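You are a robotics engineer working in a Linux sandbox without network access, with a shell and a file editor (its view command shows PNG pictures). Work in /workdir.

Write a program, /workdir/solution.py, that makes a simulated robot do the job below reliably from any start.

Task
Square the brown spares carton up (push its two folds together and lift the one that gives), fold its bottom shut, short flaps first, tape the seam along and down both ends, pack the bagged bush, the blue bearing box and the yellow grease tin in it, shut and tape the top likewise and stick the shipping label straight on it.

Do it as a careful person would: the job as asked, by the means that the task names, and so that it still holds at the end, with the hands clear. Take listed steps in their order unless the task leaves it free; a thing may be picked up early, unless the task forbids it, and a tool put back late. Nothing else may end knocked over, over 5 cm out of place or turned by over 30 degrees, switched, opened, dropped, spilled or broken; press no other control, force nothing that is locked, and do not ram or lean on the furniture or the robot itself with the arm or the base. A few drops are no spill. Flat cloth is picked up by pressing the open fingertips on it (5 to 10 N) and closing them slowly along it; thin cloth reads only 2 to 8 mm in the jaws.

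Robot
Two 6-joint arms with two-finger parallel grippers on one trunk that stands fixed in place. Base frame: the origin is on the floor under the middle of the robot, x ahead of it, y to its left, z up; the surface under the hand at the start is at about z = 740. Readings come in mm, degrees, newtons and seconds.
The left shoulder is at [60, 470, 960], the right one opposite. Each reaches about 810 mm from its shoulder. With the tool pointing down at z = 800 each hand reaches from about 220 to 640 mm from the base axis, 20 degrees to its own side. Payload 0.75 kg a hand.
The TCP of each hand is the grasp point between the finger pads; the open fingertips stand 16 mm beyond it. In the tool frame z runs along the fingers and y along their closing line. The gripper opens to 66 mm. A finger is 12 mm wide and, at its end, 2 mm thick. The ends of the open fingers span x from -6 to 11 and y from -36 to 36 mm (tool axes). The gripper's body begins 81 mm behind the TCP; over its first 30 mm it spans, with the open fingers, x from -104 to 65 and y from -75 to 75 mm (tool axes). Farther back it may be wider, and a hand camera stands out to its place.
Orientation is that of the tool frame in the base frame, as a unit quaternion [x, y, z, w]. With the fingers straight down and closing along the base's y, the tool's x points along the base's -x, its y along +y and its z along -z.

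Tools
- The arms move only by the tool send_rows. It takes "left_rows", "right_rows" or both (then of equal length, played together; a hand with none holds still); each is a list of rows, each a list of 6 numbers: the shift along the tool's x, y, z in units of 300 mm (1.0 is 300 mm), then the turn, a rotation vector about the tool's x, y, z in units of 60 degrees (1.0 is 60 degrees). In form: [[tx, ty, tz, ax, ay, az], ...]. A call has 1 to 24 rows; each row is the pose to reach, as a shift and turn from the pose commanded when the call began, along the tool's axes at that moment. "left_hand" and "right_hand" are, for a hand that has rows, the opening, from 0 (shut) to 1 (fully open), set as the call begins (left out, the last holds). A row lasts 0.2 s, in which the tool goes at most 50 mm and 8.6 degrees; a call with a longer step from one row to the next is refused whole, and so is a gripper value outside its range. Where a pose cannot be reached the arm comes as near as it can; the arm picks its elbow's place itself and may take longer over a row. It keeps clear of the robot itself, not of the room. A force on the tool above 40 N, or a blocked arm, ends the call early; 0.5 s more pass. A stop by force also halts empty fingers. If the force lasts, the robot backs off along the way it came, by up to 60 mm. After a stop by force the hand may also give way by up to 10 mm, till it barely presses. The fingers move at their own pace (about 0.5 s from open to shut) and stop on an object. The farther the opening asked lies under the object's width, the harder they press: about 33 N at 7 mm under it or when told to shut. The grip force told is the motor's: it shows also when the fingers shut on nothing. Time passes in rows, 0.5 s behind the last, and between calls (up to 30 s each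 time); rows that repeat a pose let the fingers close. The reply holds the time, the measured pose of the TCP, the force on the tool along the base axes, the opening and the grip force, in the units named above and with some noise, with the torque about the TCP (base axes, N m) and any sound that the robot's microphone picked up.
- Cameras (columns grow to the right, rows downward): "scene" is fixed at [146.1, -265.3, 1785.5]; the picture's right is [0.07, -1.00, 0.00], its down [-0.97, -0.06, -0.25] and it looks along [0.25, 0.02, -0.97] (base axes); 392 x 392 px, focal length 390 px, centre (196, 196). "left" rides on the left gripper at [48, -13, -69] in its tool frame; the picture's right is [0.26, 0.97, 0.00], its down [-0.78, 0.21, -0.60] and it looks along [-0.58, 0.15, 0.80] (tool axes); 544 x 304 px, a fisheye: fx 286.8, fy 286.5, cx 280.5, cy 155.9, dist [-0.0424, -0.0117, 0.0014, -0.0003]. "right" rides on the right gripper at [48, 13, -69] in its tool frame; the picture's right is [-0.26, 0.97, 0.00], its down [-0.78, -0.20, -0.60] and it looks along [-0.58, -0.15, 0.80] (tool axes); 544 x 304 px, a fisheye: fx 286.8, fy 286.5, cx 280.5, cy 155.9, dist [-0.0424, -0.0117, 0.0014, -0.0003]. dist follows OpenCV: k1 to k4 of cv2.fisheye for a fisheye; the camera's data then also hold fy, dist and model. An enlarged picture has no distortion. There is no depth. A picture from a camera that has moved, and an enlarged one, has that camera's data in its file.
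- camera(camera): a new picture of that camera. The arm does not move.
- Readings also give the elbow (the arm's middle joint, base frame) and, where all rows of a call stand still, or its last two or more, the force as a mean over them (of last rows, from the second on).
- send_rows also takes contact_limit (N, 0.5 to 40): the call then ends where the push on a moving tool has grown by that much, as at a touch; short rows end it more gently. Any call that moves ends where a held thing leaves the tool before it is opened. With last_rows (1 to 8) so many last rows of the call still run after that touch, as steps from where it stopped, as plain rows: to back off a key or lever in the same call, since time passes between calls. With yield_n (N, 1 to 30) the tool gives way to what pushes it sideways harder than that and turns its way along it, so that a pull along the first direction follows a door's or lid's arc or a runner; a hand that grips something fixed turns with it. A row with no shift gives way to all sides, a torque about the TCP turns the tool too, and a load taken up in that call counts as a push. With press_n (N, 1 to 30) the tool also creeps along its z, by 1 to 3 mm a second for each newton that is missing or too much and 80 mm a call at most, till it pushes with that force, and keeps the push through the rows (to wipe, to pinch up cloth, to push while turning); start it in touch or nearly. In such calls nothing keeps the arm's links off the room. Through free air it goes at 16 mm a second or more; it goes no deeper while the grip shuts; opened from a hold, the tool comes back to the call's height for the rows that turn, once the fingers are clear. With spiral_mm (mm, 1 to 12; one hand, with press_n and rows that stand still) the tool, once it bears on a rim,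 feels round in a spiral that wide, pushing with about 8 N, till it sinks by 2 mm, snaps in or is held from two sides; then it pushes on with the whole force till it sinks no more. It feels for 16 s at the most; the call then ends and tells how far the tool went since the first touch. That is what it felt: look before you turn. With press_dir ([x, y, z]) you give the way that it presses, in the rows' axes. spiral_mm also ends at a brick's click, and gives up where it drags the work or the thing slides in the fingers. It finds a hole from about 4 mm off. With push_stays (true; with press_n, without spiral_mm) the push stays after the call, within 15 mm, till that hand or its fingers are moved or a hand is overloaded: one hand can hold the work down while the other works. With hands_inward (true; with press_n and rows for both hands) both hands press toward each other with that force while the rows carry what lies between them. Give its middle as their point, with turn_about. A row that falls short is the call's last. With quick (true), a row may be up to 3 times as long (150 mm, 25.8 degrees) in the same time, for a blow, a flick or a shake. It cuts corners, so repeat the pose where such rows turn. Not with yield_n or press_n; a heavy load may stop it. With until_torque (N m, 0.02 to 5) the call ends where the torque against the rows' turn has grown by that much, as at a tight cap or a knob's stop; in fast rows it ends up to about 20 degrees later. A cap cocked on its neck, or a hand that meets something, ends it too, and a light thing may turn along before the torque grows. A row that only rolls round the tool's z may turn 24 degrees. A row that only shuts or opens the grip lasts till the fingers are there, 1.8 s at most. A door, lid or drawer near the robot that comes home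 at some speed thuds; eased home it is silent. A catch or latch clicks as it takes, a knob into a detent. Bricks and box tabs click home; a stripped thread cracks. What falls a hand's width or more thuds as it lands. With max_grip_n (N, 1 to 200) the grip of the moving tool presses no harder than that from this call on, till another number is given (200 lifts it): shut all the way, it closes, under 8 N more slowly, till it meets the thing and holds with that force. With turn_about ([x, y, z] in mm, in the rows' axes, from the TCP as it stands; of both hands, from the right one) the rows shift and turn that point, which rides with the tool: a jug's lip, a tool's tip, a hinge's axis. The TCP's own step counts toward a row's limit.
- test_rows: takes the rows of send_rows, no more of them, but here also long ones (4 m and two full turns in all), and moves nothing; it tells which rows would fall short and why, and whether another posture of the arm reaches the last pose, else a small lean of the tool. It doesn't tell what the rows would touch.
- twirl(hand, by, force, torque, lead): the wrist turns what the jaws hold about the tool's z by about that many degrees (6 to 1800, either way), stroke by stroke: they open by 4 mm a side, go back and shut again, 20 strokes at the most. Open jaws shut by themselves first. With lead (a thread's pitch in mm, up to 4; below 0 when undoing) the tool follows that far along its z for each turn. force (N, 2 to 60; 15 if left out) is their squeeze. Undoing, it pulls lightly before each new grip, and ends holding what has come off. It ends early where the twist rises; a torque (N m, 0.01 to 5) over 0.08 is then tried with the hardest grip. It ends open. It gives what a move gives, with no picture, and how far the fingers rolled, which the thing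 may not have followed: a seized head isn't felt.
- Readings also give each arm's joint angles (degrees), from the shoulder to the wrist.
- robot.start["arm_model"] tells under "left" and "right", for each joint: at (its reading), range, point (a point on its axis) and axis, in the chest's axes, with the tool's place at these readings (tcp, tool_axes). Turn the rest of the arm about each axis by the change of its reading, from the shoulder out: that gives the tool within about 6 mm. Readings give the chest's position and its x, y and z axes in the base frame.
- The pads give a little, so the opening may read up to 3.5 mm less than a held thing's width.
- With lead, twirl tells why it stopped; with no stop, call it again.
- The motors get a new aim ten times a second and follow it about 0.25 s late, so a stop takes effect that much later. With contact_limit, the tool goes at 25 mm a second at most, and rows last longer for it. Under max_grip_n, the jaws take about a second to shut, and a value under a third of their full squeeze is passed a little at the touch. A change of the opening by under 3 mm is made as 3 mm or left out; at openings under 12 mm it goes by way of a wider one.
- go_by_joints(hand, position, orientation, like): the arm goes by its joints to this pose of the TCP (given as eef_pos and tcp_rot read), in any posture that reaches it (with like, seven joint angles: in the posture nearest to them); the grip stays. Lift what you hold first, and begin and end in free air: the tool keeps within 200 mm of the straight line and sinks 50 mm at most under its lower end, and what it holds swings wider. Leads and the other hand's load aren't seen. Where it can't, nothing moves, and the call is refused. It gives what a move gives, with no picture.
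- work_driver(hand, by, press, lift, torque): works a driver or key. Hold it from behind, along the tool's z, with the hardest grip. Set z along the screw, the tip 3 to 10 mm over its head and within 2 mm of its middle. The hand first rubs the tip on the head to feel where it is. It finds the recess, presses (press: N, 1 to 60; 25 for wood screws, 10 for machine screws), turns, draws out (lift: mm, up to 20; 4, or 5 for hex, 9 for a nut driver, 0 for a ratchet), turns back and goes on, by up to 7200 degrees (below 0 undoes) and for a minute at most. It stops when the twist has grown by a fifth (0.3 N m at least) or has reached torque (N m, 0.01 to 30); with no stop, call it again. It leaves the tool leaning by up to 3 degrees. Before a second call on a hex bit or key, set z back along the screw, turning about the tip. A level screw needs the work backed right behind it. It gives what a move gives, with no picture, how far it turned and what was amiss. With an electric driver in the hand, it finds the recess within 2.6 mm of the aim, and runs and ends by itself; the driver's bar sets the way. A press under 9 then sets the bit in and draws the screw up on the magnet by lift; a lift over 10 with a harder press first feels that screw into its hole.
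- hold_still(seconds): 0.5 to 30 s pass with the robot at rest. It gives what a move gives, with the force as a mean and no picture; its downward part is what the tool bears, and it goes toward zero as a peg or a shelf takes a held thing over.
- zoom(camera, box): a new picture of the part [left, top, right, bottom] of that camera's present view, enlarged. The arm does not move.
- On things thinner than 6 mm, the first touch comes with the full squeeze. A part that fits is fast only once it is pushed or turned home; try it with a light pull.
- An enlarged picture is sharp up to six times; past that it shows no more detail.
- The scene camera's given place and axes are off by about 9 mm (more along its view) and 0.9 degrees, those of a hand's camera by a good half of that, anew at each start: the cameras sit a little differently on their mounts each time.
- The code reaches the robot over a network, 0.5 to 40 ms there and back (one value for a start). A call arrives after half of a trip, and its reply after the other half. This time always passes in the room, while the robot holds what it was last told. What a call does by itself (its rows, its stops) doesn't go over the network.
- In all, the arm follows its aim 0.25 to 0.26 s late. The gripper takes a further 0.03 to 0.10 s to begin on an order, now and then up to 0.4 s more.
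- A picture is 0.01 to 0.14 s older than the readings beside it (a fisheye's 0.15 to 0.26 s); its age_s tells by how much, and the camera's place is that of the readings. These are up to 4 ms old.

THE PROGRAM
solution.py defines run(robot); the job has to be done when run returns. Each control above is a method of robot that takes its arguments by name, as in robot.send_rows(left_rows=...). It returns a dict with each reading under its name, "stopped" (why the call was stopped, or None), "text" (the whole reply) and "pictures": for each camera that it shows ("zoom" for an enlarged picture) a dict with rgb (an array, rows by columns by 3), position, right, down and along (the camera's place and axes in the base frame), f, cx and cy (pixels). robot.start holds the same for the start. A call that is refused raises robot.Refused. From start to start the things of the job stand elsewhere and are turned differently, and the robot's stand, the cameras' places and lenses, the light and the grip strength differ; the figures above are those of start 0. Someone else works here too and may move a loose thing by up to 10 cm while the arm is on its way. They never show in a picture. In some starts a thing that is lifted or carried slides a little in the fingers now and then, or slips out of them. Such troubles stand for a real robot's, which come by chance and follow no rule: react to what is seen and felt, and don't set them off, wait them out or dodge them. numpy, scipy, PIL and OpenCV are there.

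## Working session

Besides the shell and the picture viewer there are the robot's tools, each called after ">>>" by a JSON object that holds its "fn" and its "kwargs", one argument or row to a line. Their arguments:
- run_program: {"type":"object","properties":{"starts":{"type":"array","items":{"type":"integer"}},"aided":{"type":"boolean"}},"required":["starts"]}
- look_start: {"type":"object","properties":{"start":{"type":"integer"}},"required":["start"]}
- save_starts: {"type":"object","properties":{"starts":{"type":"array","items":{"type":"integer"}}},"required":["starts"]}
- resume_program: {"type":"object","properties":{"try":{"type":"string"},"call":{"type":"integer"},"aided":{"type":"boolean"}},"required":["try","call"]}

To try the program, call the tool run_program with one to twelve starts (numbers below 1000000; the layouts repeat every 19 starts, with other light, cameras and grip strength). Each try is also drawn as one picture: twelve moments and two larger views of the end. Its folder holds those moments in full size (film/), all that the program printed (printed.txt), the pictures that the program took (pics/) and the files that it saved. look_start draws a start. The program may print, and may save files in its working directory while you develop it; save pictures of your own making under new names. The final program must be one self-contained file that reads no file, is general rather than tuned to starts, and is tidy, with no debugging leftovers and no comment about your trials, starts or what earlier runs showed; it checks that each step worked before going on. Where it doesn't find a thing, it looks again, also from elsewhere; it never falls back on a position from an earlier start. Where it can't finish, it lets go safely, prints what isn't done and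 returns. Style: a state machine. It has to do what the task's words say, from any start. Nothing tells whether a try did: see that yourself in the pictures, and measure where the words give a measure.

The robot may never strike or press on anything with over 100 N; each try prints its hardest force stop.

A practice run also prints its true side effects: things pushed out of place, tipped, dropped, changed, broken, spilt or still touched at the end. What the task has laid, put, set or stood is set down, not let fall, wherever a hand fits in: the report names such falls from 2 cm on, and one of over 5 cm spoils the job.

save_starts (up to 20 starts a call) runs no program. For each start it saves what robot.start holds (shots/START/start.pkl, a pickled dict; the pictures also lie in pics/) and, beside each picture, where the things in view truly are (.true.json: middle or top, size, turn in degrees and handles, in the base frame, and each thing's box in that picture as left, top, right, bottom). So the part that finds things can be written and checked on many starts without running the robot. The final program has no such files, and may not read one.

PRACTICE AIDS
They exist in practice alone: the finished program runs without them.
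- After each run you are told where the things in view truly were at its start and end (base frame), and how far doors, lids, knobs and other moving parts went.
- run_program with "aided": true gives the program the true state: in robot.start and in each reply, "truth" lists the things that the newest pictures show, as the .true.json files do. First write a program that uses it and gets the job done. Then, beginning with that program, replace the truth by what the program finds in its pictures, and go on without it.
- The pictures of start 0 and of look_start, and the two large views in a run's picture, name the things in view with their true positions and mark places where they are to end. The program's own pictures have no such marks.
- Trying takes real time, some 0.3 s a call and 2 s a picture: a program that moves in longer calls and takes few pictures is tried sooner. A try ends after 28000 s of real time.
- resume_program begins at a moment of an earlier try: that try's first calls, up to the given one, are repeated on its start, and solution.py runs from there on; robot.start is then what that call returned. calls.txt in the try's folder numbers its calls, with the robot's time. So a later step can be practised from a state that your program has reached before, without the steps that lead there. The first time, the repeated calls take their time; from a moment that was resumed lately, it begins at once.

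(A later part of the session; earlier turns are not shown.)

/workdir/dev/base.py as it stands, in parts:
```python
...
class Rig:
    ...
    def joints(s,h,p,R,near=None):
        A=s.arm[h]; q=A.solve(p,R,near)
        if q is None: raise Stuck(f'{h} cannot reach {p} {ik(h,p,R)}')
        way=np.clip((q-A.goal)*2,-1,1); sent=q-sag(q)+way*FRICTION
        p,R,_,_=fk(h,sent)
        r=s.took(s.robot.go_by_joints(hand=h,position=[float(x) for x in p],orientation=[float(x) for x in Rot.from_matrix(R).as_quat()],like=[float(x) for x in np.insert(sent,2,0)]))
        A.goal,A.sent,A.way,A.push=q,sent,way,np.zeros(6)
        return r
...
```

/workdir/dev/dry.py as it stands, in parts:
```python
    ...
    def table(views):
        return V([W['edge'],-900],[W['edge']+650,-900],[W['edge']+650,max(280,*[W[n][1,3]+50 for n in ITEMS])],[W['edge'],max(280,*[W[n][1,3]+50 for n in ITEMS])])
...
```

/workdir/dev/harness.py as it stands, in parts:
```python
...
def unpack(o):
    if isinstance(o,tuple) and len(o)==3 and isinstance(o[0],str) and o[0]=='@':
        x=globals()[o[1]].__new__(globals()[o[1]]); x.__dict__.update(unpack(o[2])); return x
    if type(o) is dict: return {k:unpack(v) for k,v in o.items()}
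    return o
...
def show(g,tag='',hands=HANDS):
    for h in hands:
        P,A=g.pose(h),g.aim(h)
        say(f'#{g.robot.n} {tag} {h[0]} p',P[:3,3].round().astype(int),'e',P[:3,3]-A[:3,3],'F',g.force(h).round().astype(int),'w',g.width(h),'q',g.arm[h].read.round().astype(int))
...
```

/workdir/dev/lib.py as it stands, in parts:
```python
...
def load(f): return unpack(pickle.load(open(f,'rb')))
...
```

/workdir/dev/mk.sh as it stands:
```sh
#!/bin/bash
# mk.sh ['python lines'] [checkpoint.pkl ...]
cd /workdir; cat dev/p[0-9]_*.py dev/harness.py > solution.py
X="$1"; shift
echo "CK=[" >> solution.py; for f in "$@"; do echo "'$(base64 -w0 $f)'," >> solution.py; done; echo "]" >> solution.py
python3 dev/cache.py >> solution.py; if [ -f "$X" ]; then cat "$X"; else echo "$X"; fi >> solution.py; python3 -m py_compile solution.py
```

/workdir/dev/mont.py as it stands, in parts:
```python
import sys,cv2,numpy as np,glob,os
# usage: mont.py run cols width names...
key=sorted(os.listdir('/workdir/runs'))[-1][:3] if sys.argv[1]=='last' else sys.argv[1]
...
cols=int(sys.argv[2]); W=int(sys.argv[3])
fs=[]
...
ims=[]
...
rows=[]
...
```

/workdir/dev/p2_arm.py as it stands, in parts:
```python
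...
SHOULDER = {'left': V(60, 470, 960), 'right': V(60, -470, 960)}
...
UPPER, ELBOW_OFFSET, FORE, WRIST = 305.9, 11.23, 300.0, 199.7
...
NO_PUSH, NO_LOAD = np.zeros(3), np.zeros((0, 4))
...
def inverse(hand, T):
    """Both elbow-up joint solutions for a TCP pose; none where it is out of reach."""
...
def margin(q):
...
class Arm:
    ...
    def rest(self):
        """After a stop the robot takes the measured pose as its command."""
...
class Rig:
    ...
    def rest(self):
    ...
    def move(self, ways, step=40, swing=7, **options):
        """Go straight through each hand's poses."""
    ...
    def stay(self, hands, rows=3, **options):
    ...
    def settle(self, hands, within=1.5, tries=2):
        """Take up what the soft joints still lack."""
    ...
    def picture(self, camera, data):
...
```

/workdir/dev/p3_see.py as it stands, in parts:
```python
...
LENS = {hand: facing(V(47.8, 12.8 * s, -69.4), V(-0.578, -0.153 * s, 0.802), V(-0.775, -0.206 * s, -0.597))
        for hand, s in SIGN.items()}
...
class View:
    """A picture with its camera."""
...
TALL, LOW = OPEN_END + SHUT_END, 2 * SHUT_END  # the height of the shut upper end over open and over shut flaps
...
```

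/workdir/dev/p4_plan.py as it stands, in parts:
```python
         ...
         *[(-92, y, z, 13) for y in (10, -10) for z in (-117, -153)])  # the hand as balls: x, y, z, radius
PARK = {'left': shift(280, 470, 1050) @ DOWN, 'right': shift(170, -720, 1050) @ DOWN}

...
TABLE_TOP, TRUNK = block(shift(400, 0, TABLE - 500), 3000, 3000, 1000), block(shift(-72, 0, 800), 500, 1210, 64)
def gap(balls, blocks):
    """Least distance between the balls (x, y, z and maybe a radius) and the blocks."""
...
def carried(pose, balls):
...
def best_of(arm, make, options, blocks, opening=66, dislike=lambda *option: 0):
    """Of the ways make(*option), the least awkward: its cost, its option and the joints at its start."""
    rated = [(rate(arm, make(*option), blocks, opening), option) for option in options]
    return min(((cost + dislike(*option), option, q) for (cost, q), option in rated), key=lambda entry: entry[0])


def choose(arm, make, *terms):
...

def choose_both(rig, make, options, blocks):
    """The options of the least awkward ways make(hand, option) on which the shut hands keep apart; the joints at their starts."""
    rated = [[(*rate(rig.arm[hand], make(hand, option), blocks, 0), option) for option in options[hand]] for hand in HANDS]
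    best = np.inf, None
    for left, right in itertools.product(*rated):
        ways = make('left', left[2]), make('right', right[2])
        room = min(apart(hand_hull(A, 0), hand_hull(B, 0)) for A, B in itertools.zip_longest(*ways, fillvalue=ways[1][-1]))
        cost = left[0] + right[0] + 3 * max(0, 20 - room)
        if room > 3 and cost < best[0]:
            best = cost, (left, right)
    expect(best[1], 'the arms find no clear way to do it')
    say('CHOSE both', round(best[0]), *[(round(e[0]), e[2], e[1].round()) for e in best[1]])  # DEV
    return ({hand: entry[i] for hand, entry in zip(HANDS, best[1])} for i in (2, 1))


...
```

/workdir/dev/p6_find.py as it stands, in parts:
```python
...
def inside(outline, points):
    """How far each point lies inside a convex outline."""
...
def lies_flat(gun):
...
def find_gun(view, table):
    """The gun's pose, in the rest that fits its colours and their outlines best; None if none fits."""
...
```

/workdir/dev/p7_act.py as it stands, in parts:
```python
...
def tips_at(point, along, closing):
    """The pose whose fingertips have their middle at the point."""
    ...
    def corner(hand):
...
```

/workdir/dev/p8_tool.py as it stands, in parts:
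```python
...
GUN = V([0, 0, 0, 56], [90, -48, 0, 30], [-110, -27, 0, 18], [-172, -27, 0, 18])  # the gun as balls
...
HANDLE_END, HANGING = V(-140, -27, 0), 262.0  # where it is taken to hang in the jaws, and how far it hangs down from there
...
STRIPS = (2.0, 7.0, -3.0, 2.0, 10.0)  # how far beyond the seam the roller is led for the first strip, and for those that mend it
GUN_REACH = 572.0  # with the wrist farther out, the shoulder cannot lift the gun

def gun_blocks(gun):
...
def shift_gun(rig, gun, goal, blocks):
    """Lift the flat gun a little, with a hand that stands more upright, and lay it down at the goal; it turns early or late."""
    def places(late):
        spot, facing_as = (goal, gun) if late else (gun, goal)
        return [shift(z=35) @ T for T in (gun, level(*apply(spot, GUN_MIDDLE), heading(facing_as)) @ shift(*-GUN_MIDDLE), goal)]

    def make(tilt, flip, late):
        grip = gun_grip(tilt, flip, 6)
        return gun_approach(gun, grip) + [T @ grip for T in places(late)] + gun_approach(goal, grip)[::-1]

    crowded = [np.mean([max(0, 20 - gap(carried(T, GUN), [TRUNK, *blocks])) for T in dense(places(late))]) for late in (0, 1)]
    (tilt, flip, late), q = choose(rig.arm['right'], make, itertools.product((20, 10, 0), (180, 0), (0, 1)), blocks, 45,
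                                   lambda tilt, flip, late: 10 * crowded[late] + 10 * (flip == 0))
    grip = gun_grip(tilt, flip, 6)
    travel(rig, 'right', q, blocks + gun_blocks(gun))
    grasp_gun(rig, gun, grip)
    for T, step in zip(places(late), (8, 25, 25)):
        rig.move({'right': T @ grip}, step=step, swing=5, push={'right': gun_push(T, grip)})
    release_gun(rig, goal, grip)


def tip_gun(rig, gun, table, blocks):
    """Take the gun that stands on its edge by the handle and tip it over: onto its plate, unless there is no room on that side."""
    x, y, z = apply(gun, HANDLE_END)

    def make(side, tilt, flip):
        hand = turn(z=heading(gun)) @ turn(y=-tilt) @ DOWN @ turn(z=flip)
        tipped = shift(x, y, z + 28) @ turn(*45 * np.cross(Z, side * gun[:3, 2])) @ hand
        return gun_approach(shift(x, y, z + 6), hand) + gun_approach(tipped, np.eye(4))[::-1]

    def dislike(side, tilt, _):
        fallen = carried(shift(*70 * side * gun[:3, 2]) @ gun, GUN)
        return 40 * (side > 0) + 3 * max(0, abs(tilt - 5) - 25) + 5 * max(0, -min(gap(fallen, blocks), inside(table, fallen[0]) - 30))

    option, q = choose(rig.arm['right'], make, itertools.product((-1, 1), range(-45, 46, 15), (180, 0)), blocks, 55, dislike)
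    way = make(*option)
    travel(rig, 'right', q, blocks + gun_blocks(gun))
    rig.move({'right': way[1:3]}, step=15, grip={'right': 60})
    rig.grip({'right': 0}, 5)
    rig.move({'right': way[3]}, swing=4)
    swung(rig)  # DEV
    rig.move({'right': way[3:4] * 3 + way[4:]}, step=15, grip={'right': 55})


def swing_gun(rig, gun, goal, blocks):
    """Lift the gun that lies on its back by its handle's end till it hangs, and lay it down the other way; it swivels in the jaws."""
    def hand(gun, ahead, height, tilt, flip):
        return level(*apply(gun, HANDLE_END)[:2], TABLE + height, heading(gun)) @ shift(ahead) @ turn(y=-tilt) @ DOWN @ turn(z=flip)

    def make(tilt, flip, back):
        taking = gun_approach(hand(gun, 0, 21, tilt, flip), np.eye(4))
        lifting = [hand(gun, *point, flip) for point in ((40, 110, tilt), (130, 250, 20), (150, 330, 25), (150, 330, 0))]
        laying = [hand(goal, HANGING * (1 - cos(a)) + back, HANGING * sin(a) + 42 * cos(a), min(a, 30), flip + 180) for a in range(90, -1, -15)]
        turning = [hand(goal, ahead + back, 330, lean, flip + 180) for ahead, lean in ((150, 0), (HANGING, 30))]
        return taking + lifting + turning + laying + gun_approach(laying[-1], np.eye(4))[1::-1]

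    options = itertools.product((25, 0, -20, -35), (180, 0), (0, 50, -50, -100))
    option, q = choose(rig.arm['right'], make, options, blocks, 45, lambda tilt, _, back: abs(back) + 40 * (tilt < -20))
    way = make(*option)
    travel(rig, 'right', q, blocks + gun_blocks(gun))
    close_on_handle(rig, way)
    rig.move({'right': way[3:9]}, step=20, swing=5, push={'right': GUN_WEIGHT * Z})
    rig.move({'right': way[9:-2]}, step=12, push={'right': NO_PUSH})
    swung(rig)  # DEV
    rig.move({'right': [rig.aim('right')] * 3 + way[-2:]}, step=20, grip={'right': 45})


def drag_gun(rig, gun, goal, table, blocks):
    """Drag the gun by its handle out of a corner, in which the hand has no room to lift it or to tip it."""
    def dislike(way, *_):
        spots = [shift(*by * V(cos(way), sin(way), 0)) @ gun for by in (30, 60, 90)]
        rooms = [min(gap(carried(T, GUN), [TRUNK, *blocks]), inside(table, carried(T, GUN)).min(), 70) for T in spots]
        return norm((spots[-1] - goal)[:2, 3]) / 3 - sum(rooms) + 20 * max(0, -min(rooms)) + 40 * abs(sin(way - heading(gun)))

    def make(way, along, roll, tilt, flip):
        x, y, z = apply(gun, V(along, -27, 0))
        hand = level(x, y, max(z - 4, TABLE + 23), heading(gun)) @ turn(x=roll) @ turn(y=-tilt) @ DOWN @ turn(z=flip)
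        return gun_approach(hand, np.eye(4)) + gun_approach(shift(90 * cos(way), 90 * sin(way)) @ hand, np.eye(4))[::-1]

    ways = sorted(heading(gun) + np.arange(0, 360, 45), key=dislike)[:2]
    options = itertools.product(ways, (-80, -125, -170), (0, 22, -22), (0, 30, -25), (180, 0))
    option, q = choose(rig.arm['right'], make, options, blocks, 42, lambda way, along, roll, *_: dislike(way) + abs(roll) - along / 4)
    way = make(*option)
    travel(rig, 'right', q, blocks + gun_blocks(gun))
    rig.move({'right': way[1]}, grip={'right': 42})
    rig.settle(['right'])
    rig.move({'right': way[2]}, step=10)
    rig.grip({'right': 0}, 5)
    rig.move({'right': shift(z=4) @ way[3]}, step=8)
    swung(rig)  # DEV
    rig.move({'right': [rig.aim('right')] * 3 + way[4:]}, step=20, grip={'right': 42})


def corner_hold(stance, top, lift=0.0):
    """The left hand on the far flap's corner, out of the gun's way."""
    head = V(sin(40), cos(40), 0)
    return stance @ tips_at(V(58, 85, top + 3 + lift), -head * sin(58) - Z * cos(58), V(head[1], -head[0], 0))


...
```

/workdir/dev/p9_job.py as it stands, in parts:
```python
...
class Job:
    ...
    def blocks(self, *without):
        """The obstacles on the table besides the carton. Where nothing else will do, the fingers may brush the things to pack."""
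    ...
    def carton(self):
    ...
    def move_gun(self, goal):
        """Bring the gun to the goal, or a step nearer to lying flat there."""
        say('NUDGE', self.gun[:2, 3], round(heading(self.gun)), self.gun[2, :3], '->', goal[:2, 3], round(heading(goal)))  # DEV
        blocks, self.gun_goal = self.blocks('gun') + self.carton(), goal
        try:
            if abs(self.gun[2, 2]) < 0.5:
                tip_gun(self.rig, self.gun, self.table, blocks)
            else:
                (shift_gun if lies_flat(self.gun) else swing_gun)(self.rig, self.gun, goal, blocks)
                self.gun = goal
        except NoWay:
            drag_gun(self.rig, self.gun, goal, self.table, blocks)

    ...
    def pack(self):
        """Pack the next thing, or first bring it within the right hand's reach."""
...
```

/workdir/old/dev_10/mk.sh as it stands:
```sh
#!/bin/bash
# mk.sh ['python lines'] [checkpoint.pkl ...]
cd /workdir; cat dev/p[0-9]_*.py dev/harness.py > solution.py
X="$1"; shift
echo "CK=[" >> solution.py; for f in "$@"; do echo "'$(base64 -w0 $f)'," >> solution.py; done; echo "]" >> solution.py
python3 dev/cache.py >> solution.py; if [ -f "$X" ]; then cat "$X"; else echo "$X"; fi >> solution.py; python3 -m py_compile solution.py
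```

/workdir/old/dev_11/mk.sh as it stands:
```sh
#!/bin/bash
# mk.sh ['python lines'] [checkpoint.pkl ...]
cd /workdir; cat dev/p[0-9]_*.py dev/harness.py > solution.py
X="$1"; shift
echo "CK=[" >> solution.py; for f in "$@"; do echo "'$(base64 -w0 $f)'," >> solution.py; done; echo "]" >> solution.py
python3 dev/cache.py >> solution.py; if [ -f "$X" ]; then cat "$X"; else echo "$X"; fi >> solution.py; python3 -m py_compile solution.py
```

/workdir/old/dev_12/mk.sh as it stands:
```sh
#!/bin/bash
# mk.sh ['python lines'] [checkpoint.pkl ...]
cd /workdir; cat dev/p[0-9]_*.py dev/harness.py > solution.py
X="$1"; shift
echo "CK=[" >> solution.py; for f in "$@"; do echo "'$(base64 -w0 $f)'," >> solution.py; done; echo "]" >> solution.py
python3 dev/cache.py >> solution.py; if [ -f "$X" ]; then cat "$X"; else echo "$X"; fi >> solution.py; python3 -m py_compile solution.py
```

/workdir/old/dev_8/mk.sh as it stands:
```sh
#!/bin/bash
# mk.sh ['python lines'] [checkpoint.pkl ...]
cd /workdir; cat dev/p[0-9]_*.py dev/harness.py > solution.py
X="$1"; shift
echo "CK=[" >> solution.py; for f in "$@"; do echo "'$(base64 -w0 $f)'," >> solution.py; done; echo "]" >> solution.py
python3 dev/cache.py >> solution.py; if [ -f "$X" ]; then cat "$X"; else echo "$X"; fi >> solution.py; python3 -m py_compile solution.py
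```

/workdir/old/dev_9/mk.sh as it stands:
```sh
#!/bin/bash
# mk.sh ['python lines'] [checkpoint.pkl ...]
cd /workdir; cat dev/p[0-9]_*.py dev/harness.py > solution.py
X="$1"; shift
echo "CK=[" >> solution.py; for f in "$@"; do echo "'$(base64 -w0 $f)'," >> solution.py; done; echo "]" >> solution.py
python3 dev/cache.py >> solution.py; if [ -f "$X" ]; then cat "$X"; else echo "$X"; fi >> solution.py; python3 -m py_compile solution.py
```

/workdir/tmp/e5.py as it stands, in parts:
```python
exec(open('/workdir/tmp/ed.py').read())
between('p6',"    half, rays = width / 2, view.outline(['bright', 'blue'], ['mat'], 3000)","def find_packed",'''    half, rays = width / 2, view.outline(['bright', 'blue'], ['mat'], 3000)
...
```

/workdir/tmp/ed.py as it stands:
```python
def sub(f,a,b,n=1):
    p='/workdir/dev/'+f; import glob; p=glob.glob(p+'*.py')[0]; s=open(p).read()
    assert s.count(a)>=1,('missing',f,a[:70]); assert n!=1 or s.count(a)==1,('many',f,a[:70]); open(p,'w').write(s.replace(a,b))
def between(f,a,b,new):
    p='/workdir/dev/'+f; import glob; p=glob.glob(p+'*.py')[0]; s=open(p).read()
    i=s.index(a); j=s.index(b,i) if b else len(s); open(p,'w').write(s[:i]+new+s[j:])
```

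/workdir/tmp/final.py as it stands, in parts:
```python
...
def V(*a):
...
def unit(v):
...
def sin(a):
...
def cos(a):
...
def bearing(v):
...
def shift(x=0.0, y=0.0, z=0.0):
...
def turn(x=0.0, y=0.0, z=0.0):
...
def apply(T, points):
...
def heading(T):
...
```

```bash
cd /workdir; cat > tmp/g.py <<'EOF'
exec(open('/workdir/dev/lib.py').read())
say=lambda *a:0
def rawview(job,run,name):
    d=json.load(open(f'/workdir/runs/{run}/pics/{name}.json')); d['rgb']=cv2.imread(f'/workdir/runs/{run}/pics/{name}.png')[:,:,::-1].copy()
    g=job.rig; cam=name.split('_')[1]
    if cam in('zoom','scene'):
        g.scene_given=dict(json.load(open(f'/workdir/runs/{run}/pics/000_scene.json')),rgb=cv2.imread(f'/workdir/runs/{run}/pics/000_scene.png')[:,:,::-1].copy())
        return [g.picture('scene',d)]
    P=View(d,g.balance[cam]).pose; out=[]
    for q in inverse(cam,P@inv(LENS[cam])):
        if margin(q)>0:
            g.arm[cam].read=q; out.append(g.picture(cam,d))
    return out
def getjob(s): return unpack(pickle.load(open(glob.glob(f'/workdir/runs/107_start{s}/ck_*_stand_up.pkl')[0],'rb'))[1])
if __name__=='__main__':
  G={}
  for s,names in ((218,['587_right','593_right','668_right']),(219,['327_right','342_right','355_right','368_right','384_right','401_right','418_right','433_right','443_right','776_right']),(215,['301_right','315_right','330_right','346_right','362_right','378_right','393_right','433_right','449_right','464_right','482_right','498_right'])):
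    job=getjob(s); print(s,'work',job.work[:2,3],heading(job.work),'table',job.table.min(0),job.table.max(0),'leaflet',[(inv(f)[:3,3].round(),h.round()) for f,h in job.leaflet])
    for n in names:
        for v in rawview(job,f'106_start{s}',n)[:1]:
            gun=find_gun(v,job.table); G[s,n]=gun
            print('  ',n,v.joints.round(),None if gun is None else (gun[:3,3].round(),round(heading(gun)),gun[2,:3].round(2),apply(gun,HANDLE_END).round()))
  pickle.dump(G,open('/workdir/tmp/guns.pkl','wb'))
EOF
python3 tmp/g.py; python3 dev/mont.py 106_start219/pics 3 440 327_right 342_right 355_right 368_right 384_right 401_right 418_right 433_right 776_right; cp tmp/a.png tmp/b.png;  python3 dev/mont.py 106_start218/pics 3 440 566_right 587_right 668_right; python3 -c "
import cv2,numpy as np
cv2.imwrite('/workdir/tmp/a.png',np.vstack([cv2.imread('/workdir/tmp/b.png'),cv2.imread('/workdir/tmp/a.png')]))"; grep -n "GUN_RESTS\|^GUN_" dev/p6_find.py dev/p3_see.py | cut -c1-220; grep -n -A14 "^def leaflet_blocks" dev/p6_find.py
```

```text
218 work [ 355. -185.] 29.000000000000004 table [ 150. -870.] [830. 314.] leaflet [(array([ 686., -324.,  858.]), array([ 50., 235., 150.]))]
   587_right [ 6. 16. 74.  7. 97.  4.] (array([ 523., -374.,  769.]), 125, array([0., 0., 1.]), array([ 626., -472.,  769.]))
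   593_right [ 7. 13. 82.  7. 93.  5.] (array([ 523., -374.,  769.]), 125, array([0., 0., 1.]), array([ 626., -473.,  769.]))
   668_right [ 7. 14. 81.  7. 93.  4.] (array([ 523., -374.,  769.]), 125, array([0., 0., 1.]), array([ 626., -473.,  769.]))
219 work [ 400. -180.] 32.0 table [ 278. -926.] [830. 258.] leaflet [(array([ 847., -356.,  858.]), array([ 50., 235., 150.]))]
   327_right [-19.  31.  50.  21. 104.  12.] (array([ 614., -517.,  793.]), 106, array([ 0.4, -0.9,  0. ]), array([ 653., -651.,  768.]))
   342_right [-17.  28.  57.  22. 100.  13.] (array([ 610., -511.,  793.]), 103, array([ 0.4, -0.9,  0. ]), array([ 642., -648.,  768.]))
   355_right [-17.  30.  50.  22. 103.  14.] (array([ 623., -515.,  793.]), 103, array([ 0.4, -0.9,  0. ]), array([ 654., -651.,  768.]))
   368_right [ 1. 28. 55.  4. 86. 62.] (array([ 660., -506.,  799.]), 98, array([0.1, 1. , 0. ]), array([ 679., -640.,  756.]))
   384_right [ 2. 27. 62.  6. 69. 84.] (array([ 677., -514.,  793.]), 102, array([ 0.4, -0.9,  0. ]), array([ 706., -651.,  768.]))
   401_right [ -1.  39.  38.  -1. 105.  35.] (array([ 646., -558.,  793.]), 93, array([ 0.4, -0.9,  0. ]), array([ 653., -698.,  768.]))
   418_right [-4. 29. 60.  8. 70. 78.] (array([ 668., -569.,  799.]), 105, array([0.1, 1. , 0. ]), array([ 704., -701.,  756.]))
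   433_right [ -4.  24.  70.   3.  50. 107.] (array([ 705., -577.,  793.]), 105, array([ 0.4, -0.9,  0. ]), array([ 740., -713.,  768.]))
   443_right [ -3.  22.  73.   2.  49. 107.] (array([ 707., -580.,  793.]), 104, array([ 0.4, -0.9,  0. ]), array([ 741., -716.,  768.]))
   776_right [ -4.  23.  72.   3.  49. 107.] (array([ 707., -579.,  793.]), 104, array([ 0.4, -0.9,  0. ]), array([ 741., -715.,  768.]))
215 work [ 355. -185.] 29.000000000000004 table [ 190. -870.] [830. 314.] leaflet [(array([ 749., -295.,  858.]), array([ 50., 235., 150.]))]
   301_right [-18.  14.  78.  20.  94.   4.] (array([ 539., -501.,  793.]), 124, array([ 0.4, -0.9,  0. ]), array([ 617., -618.,  768.]))
   315_right [-22.  12.  85.  20.  90.  -1.] (array([ 525., -521.,  769.]), 142, array([ 0.1,  0. , -1. ]), array([ 618., -629.,  760.]))
   330_right [-21.  15.  80.  20.  92.  -0.] (array([ 533., -527.,  769.]), 145, array([ 0.1,  0. , -1. ]), array([ 632., -629.,  760.]))
   346_right [-21.  18.  76.  20.  93.   1.] (array([ 551., -525.,  769.]), 146, array([ 0.1,  0. , -1. ]), array([ 652., -625.,  760.]))
   362_right [-21.  21.  72.  20.  94.   1.] (array([ 561., -532.,  769.]), 152, array([ 0.1,  0. , -1. ]), array([ 672., -622.,  760.]))
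   378_right [-25.   9.  89.  19.  90.  -4.] (array([ 507., -527.,  769.]), 138, array([ 0.1,  0. , -1. ]), array([ 592., -641.,  760.]))
   393_right [-24.  12.  85.  19.  91.  -3.] (array([ 512., -537.,  769.]), 142, array([ 0.1,  0. , -1. ]), array([ 604., -644.,  760.]))
   433_right [-23.  15.  81.  20.  92.  -2.] (array([ 525., -541.,  769.]), 142, array([ 0.1,  0. , -1. ]), array([ 619., -648.,  760.]))
   449_right [-23.  17.  77.  20.  93.  -2.] (array([ 536., -544.,  769.]), 142, array([ 0.1,  0. , -1. ]), array([ 630., -651.,  760.]))
   464_right [-23.  20.  73.  20.  94.  -1.] (array([ 549., -548.,  769.]), 143, array([ 0.1,  0. , -1. ]), array([ 644., -654.,  760.]))
   482_right [-15.   7.  91.  20.  87.   4.] (array([ 500., -476.,  769.]), 141, array([ 0.1,  0. , -1. ]), array([ 592., -584.,  760.]))
   498_right [-27.  10.  88.  19.  91.  -6.] (array([ 541., -562.,  769.]), 11, array([0., 0., 1.]), array([ 408., -615.,  769.]))
/workdir/runs/106_start219/pics 9
/workdir/runs/106_start218/pics 3
dev/p6_find.py:14:GUN_LEVEL, GUN_MIDDLE = TABLE + 29, V(-30, -10, 0)
dev/p6_find.py:15:GUN_HUB, GUN_ROLL = drum_faces(35.8, 23.4, 24.2), drum_faces(53.1, -24, 24.6)
dev/p6_find.py:16:GUN_BAR = box_faces((-189, -37.5, -14), (-61.3, -16.5, 13.5))
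dev/p6_find.py:17:GUN_RED = {True: np.vstack([GUN_HUB, GUN_BAR]), False: np.vstack([-GUN_HUB, GUN_BAR])}  # as seen from above, or not
dev/p6_find.py:18:GUN_HANDLE = V(-125, -27, 0)
dev/p6_find.py:20:GUN_RESTS = [shift(z=z) @ turn(y=-pitch) @ turn(x=roll) for z, pitch, roll in ((29, 0, 0), (29.4, 3.8, 180), (53, 21.2, -90), (59.4, 6.7, 90))]
dev/p6_find.py:139:    for rest in GUN_RESTS:
56:def leaflet_blocks(foot):
57-    """The leaflet that leans back from this foot line, as an obstacle."""
58-    if len(foot) < 2:
59-        return []
60-    foot = np.array(foot)
61-    front = foot[foot[:, 0] < foot[:, 0].min() + 45]
62-    yaw = np.clip(-bearing([1, np.polyfit(front[1:-1, 1], front[1:-1, 0], 1)[0]]), -15, 15) if len(front) > 9 else 0
63-    frame = level(front[:, 0].mean(), front[:, 1].mean(), TABLE, yaw)
64-    return [block(frame @ turn(y=20) @ shift(40, 0, 140), 100, 30 + max(np.ptp(front[:, 1]), 860 - np.ptp(front[:, 1])), 300)]
65-
66-
67-def spot_item(view, name, points, allowed):
68-    """The place in a grid (3 mm apart) that looks most like the thing; None if none does."""
69-    def share(inner, outer, *colours):
70-        return share_in(view.at(points, *colours), inner, outer, 3)
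```

View /workdir/tmp/a.png

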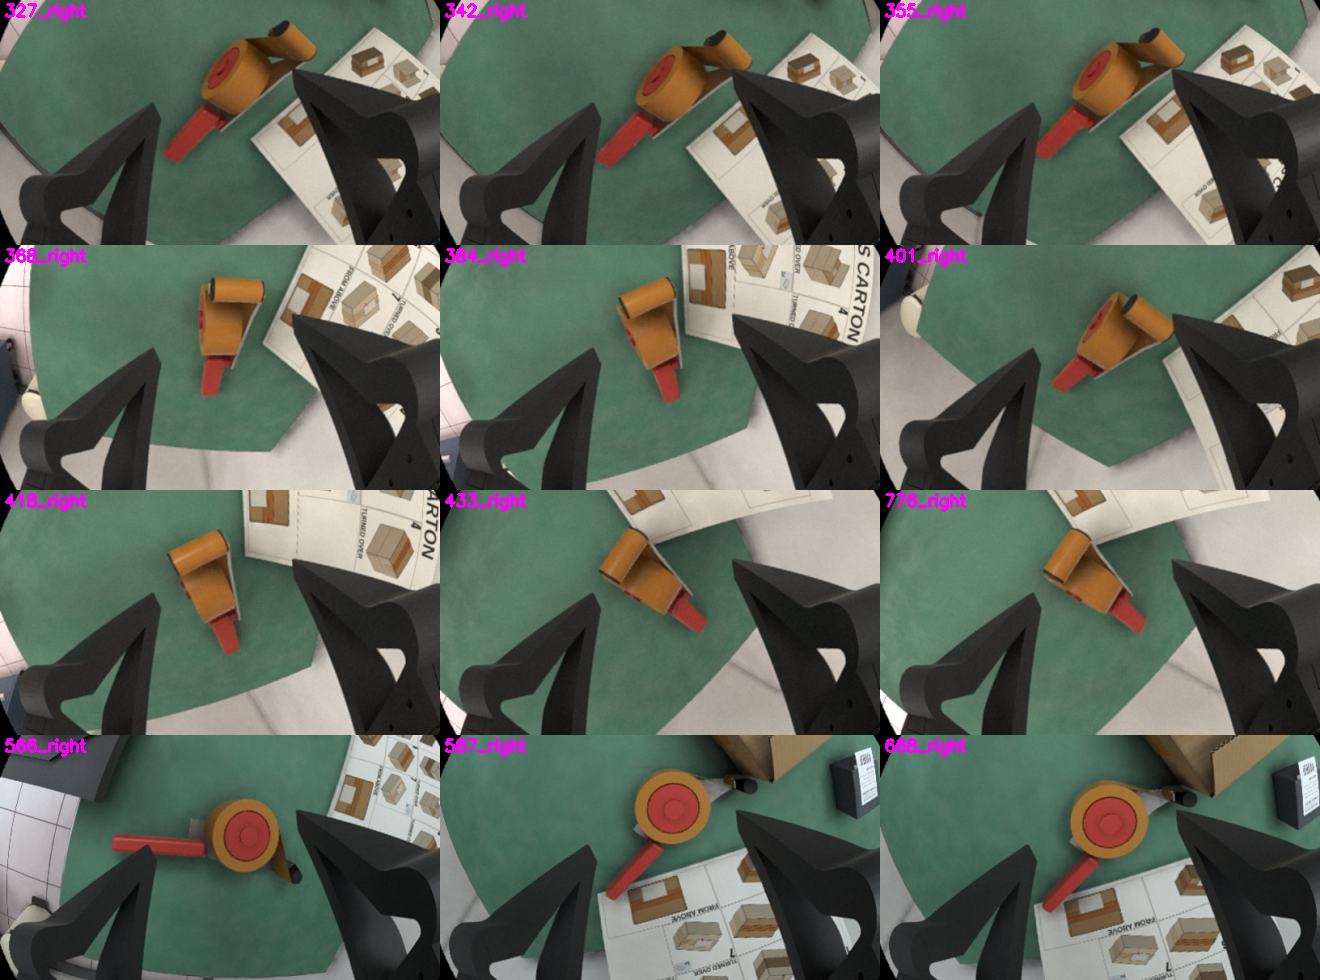

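```bash
cd /workdir; cat > tmp/e.py <<'EOF'
exec(open('/workdir/tmp/ed.py').read())
sub('p4',"for (cost, q), option in rated), key=lambda entry: entry[0])","for (cost, q), option in rated), key=lambda entry: entry[0],\n               default=(np.inf, None, None))")
sub('p4',"def choose_both(",'''def choose_easy(arm, make, options, *terms):
    """As choose, among the ways on which the elbow stays well bent."""
    def reach(way):
        return max(norm(apply(T, -WRIST * Z) - SHOULDER[arm.hand] - arm.base) for T in way)

    return choose(arm, make, [option for option in options if reach(make(*option)) < EASY_REACH], *terms)


def choose_both(''')
sub('p4',"PARK = {","EASY_REACH = 540.0  # with the wrist farther out, the joints' friction may read as a blow\nPARK = {")
sub('p8',"""(tilt, flip, late), q = choose(rig.arm['right'], make, itertools.product((20, 10, 0), (180, 0), (0, 1)), blocks, 45,
                                   lambda""","""(tilt, flip, late), q = choose_easy(rig.arm['right'], make, itertools.product((20, 10, 0), (180, 0), (0, 1)), blocks, 45,
                                        lambda""")
sub('p8',"option, q = choose(rig.arm['right'], make, itertools.product((-1, 1), range(-45","option, q = choose_easy(rig.arm['right'], make, itertools.product((-1, 1), range(-45")
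sub('p8',"option, q = choose(rig.arm['right'], make, options, blocks, 45, lambda tilt, _, back","option, q = choose_easy(rig.arm['right'], make, options, blocks, 45, lambda tilt, _, back")
between('p8','def drag_gun(','def corner_hold(','''def drag_gun(rig, gun, table, blocks):
    """Press the fingertips on the gun's roll and draw it into the open, from far out or from a corner."""
    top = gun[:3, 3] + Z * (26 if abs(gun[2, 2]) > 0.5 else 53)
    outward = bearing(top - SHOULDER['right'])

    def drawn(way, by):
        return shift(*by * V(cos(way), sin(way), 0))

    def dislike(way, by, lean=0, *_):
        spots = [carried(drawn(way, by * share) @ gun, GUN) for share in (0.33, 0.67, 1)]
        rooms = [min(gap(balls, [TRUNK, *blocks]), inside(table, balls).min(), 50) for balls in spots]
        return norm(spots[-1][:, :2].mean(0) - GUN_FIELD) / 1.5 - sum(rooms) + 10 * max(0, -min(rooms)) + lean / 2

    def make(way, by, lean, aside, flip):
        hand = shift(*top) @ turn(z=outward + aside) @ tips_at(Z * 5 * sin(lean), V(sin(lean), 0, -cos(lean)), flip * Y)
        return [shift(z=z) @ T for T, z in zip([hand] * 3 + [drawn(way, by) @ hand] * 3, (90, 20, 0, 0, 25, 90))]

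    moves = sorted(itertools.product(range(0, 360, 20), (60, 100, 140)), key=lambda move: dislike(*move))[:3]
    options = [move + hold for move in moves for hold in itertools.product((10, 25, 40, 52), (0, 30, -30), (1, -1))]
    option, q = choose_easy(rig.arm['right'], make, options, blocks, 30, dislike)
    way = make(*option)
    leg = unit((way[3] - way[2])[:3, 3])
    travel(rig, 'right', q, blocks + gun_blocks(gun))
    rig.move({'right': way[1]}, step=20, grip={'right': 30})
    rig.settle(['right'])
    rig.move({'right': way[2]}, step=6)
    rig.stay(['right'], push={'right': -PRESS * Z})
    show(rig, 'pressing', ['right'])  # DEV
    rig.move({'right': [way[3]] * 2}, step=8, push={'right': 8 * leg - PRESS * Z})
    show(rig, 'drawn', ['right'])  # DEV
    rig.move({'right': way[4]}, step=8, push={'right': NO_PUSH})
    rig.move({'right': way[5]})


''')
sub('p8',"GUN_REACH = 572.0","GUN_FIELD = V(400, -610)  # where the right hand has most room to handle the gun\nPRESS = 12.0\nGUN_REACH = 572.0")
sub('p9',"drag_gun(self.rig, self.gun, goal, self.table, blocks)","drag_gun(self.rig, self.gun, self.table, blocks)")
EOF
python3 tmp/e.py; cat > tmp/mkck.py <<'EOF'
exec(open('/workdir/tmp/g.py').read().split("if __name__")[0])
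G=pickle.load(open('/workdir/tmp/guns.pkl','rb'))
for s,n,top in ((219,'327_right',TALL),(215,'315_right',TALL),(218,'587_right',LOW)):
    job=getjob(s); job.stance=job.work.copy(); job.top=top; job.tipped=0; job.folds=V(95,90,95,90) if s==219 else V(95,50,95,50)
    job.gun_goal=job.gun.copy(); job.gun=G[s,n]; job.then=('@m','check_tape'); job.visits=Counter(); job.troubles=Counter()
    pickle.dump((500,pack(job),'place_gun'),open(f'/workdir/tmp/ck{s}.pkl','wb'))
    # offline plan
    say=print
    for k in [k for k in G if k[0]==s and k[1] in('327_right','776_right','315_right','362_right','587_right','301_right')]:
        gun=G[k]; blocks=job.blocks('gun')+job.carton(); print(k)
        class R: arm=job.rig.arm
        def travel(*a): raise KeyError
        for f in (lambda:tip_gun(R,gun,job.table,blocks) if abs(gun[2,2])<0.5 else (shift_gun if lies_flat(gun) else swing_gun)(R,gun,job.gun_goal,blocks), lambda:drag_gun(R,gun,job.table,blocks)):
            t=time.time()
            try: f()
            except KeyError: print('   ok',round(time.time()-t,1))
            except NoWay: print('   NoWay',round(time.time()-t,1))
    say=lambda *a:0
EOF
python3 tmp/mkck.py; sed -n 280,305p runs/106_start219/calls.txt | awk '{printf "%s:%s:%s ", $1,$2,substr($4,1,4)}'; echo;  sed -n 515,545p runs/106_start218/calls.txt | awk '{printf "%s:%s:%s ", $1,$2,substr($4,1,4)}'
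```

```text
(219, '327_right')
   NoWay 0.0
CHOSE right drag_gun.make [200. 140.  25.   0.   1.] [-5. 24. 80.  2. 50.  4.]
   ok 0.4
(219, '776_right')
   NoWay 0.0
CHOSE right drag_gun.make [180. 140.  52.  30.  -1.] [-19.  37.  71.  54.  39. 113.]
   ok 0.2
(215, '301_right')
CHOSE right tip_gun.make [  1. -30.   0.] [  -8.   35.   73.  -26.   54. -119.]
   ok 0.0
CHOSE right drag_gun.make [200. 140.  10.   0.   1.] [-5. 19. 85.  1. 65. -1.]
   ok 0.6
(215, '315_right')
   NoWay 0.0
CHOSE right drag_gun.make [200. 140.  10.  30.   1.] [ -9.  21.  92.   8.  58. -36.]
   ok 0.5
(215, '362_right')
   NoWay 0.0
CHOSE right drag_gun.make [200. 140.  10. -30.   1.] [-6. 28. 81. -5. 62. 33.]
   ok 0.4
(218, '587_right')
   NoWay 0.0
CHOSE right drag_gun.make [240. 140.  10.   0.   1.] [12. 21. 93. -2. 58.  2.]
   ok 0.5
280:479.9:zoom 281:482.1:came 282:486.8:send 283:488.5:send 284:488.5:came 285:491.2:send 286:492.1:send 287:492.1:came 288:497.4:send 289:499.8:go_b 290:502.3:send 291:504.3:send 292:507.2:send 293:510.7:send 294:513.7:go_b 295:513.7:zoom 296:520.3:send 297:521.4:send 298:521.4:came 299:523.2:send 300:524.2:send 301:524.2:came 302:530.1:send 303:531.2:send 304:534.1:send 305:535.8:send 
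515:840.6:go_b 516:842.0:send 517:842.0:came 518:844.7:go_b 519:846.0:send 520:847.0:send 521:847.9:send 522:849.7:send 523:850.4:send 524:852.7:send 525:857.1:send 526:862.5:send 527:867.8:send 528:870.5:send 529:871.9:send 530:873.9:go_b 531:875.6:send 532:877.7:go_b 533:877.7:zoom 534:878.7:came 535:881.0:go_b 536:882.3:send 537:882.3:came 538:885.2:send 539:889.6:send 540:889.6:zoom 541:894.2:go_b 542:895.1:send 543:895.1:came 544:898.2:send 545:900.3:go_b 
```

```bash
cd /workdir; cat > tmp/x.py <<'EOF'
def STOP_AT(job,name):
    if not job.visits['x']: job.rig.rest(); job.visits['x']=1
    return name!='place_gun'
EOF
dev/mk.sh tmp/x.py tmp/ck219.pkl
```

```text
(no output)
```

>>> {"fn": "resume_program", "kwargs": {
  "try": "106_start219",
  "call": 295,
  "aided": true
}}

```text
start 219: the program ran to its end; ended at 957 s after 314 calls; force stops 0; side effects: none; picture: runs/108_start219/film.png
truly, at the start (base frame, mm): brown spares carton middle [470.0, -245.0, 742.0], turned -90.0 degrees; bagged bush middle [431.0, 41.0, 760.0], turned -36.0 degrees; brown spares carton inside top [425.0, -245.0, 828.0], turned -90.0 degrees; blue bearing box middle [551.0, 107.0, 751.0], turned -136.0 degrees; yellow grease tin middle [454.0, 125.0, 755.0], turned -27.0 degrees; shipping label middle [600.0, -20.0, 815.0], turned -90.0 degrees; brown spares carton front bottom flap middle [376.0, -245.0, 742.0], turned to 0.0 degrees (shut 90.0, open 0.0); brown spares carton left bottom flap middle [380.0, -210.0, 749.0], turned to 0.0 degrees (shut 90.0, open 0.0); brown spares carton back bottom flap middle [376.0, -415.0, 752.0], turned to 0.0 degrees (shut 90.0, open 0.0); brown spares carton left wall middle [470.0, -210.0, 749.0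], turned to 2.0 degrees (shut 90.0, open 0.0); brown spares carton back wall middle [470.0, -415.0, 752.0], turned to 178.0 degrees (shut 90.0, open 0.0); brown spares carton left top flap middle [560.0, -210.0, 749.0], turned to 0.0 degrees (shut 90.0, open 0.0); brown spares carton front top flap middle [564.0, -245.0, 742.0], turned to 0.0 degrees (shut 90.0, open 0.0); brown spares carton back top flap middle [564.0, -415.0, 752.0], turned to 0.0 degrees (shut 90.0, open 0.0); label feeder middle [626.0, -20.0, 777.0], turned -90.0 degrees
truly, at the end (base frame, mm): brown spares carton middle [333.0, -213.0, 876.0], turned -51.0 degrees; bagged bush middle [338.0, 84.0, 760.0], turned -81.0 degrees; brown spares carton inside top [400.0, -159.0, 921.0], turned -51.0 degrees; blue bearing box middle [551.0, 107.0, 751.0], turned -136.0 degrees; yellow grease tin middle [454.0, 125.0, 755.0], turned -27.0 degrees; shipping label middle [600.0, -20.0, 815.0], turned -90.0 degrees; red tape gun middle [434.0, -623.0, 769.0], turned 130.0 degrees; green tote tag middle [370.0, 555.0, 783.0], turned -90.0 degrees; brown spares carton right wall middle [479.0, -255.0, 876.0], turned to 87.8 degrees (shut 90.0, open 0.0); brown spares carton right top flap middle [479.0, -256.0, 787.0], turned to -0.5 degrees (shut 90.0, open 0.0); brown spares carton right bottom flap middle [453.0, -221.0, 922.0], turned to 91.5 degrees (shut 90.0, open 0.0); cross divider middle [535.0, 518.0, 768.0], turned 0.0 degrees; divider stand middle [483.0, 590.0, 753.0], turned -90.0 degrees; cross divider middle [535.0, 566.0, 768.0], turned 0.0 degrees; brown spares carton front top flap middle [333.0, -213.0, 783.0], turned to 0.9 degrees (shut 90.0, open 0.0); brown spares carton front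 bottom flap middle [366.0, -186.0, 927.0], turned to 90.1 degrees (shut 90.0, open 0.0)
truly, parts that move: brown spares carton front bottom flap turns from 90 (shut) to 0 (open) degrees: 0 at the start, 0 to 90.3 on the way, 90.1 at the end; brown spares carton left bottom flap turns from 90 (shut) to 0 (open) degrees: 0 at the start, 0 to 172 on the way, 90.1 at the end; brown spares carton back bottom flap turns from 90 (shut) to 0 (open) degrees: 0 at the start, 0 to 90.3 on the way, 90.3 at the end; brown spares carton left wall turns from 90 (shut) to 0 (open) degrees: 2 at the start, 2 to 135 on the way, 87.8 at the end; brown spares carton back wall turns from 90 (shut) to 0 (open) degrees: 178 at the start, 45 to 178 on the way, 92.2 at the end; brown spares carton left top flap turns from 90 (shut) to 0 (open) degrees: 0 at the start, 0 to 19.8 on the way, 6.3 at the end; brown spares carton front top flap turns from 90 (shut) to 0 (open) degrees: 0 at the start, -0.2 to 1.3 on the way, 0.9 at the end; brown spares carton back top flap turns from 90 (shut) to 0 (open) degrees: 0 at the start, -13.5 to 2 on the way, 0.7 at the end
Not done: shut and tape its bottom; pack the bagged bush; pack the blue bearing box; pack the yellow grease tin; shut and tape its top; stick the label on
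```

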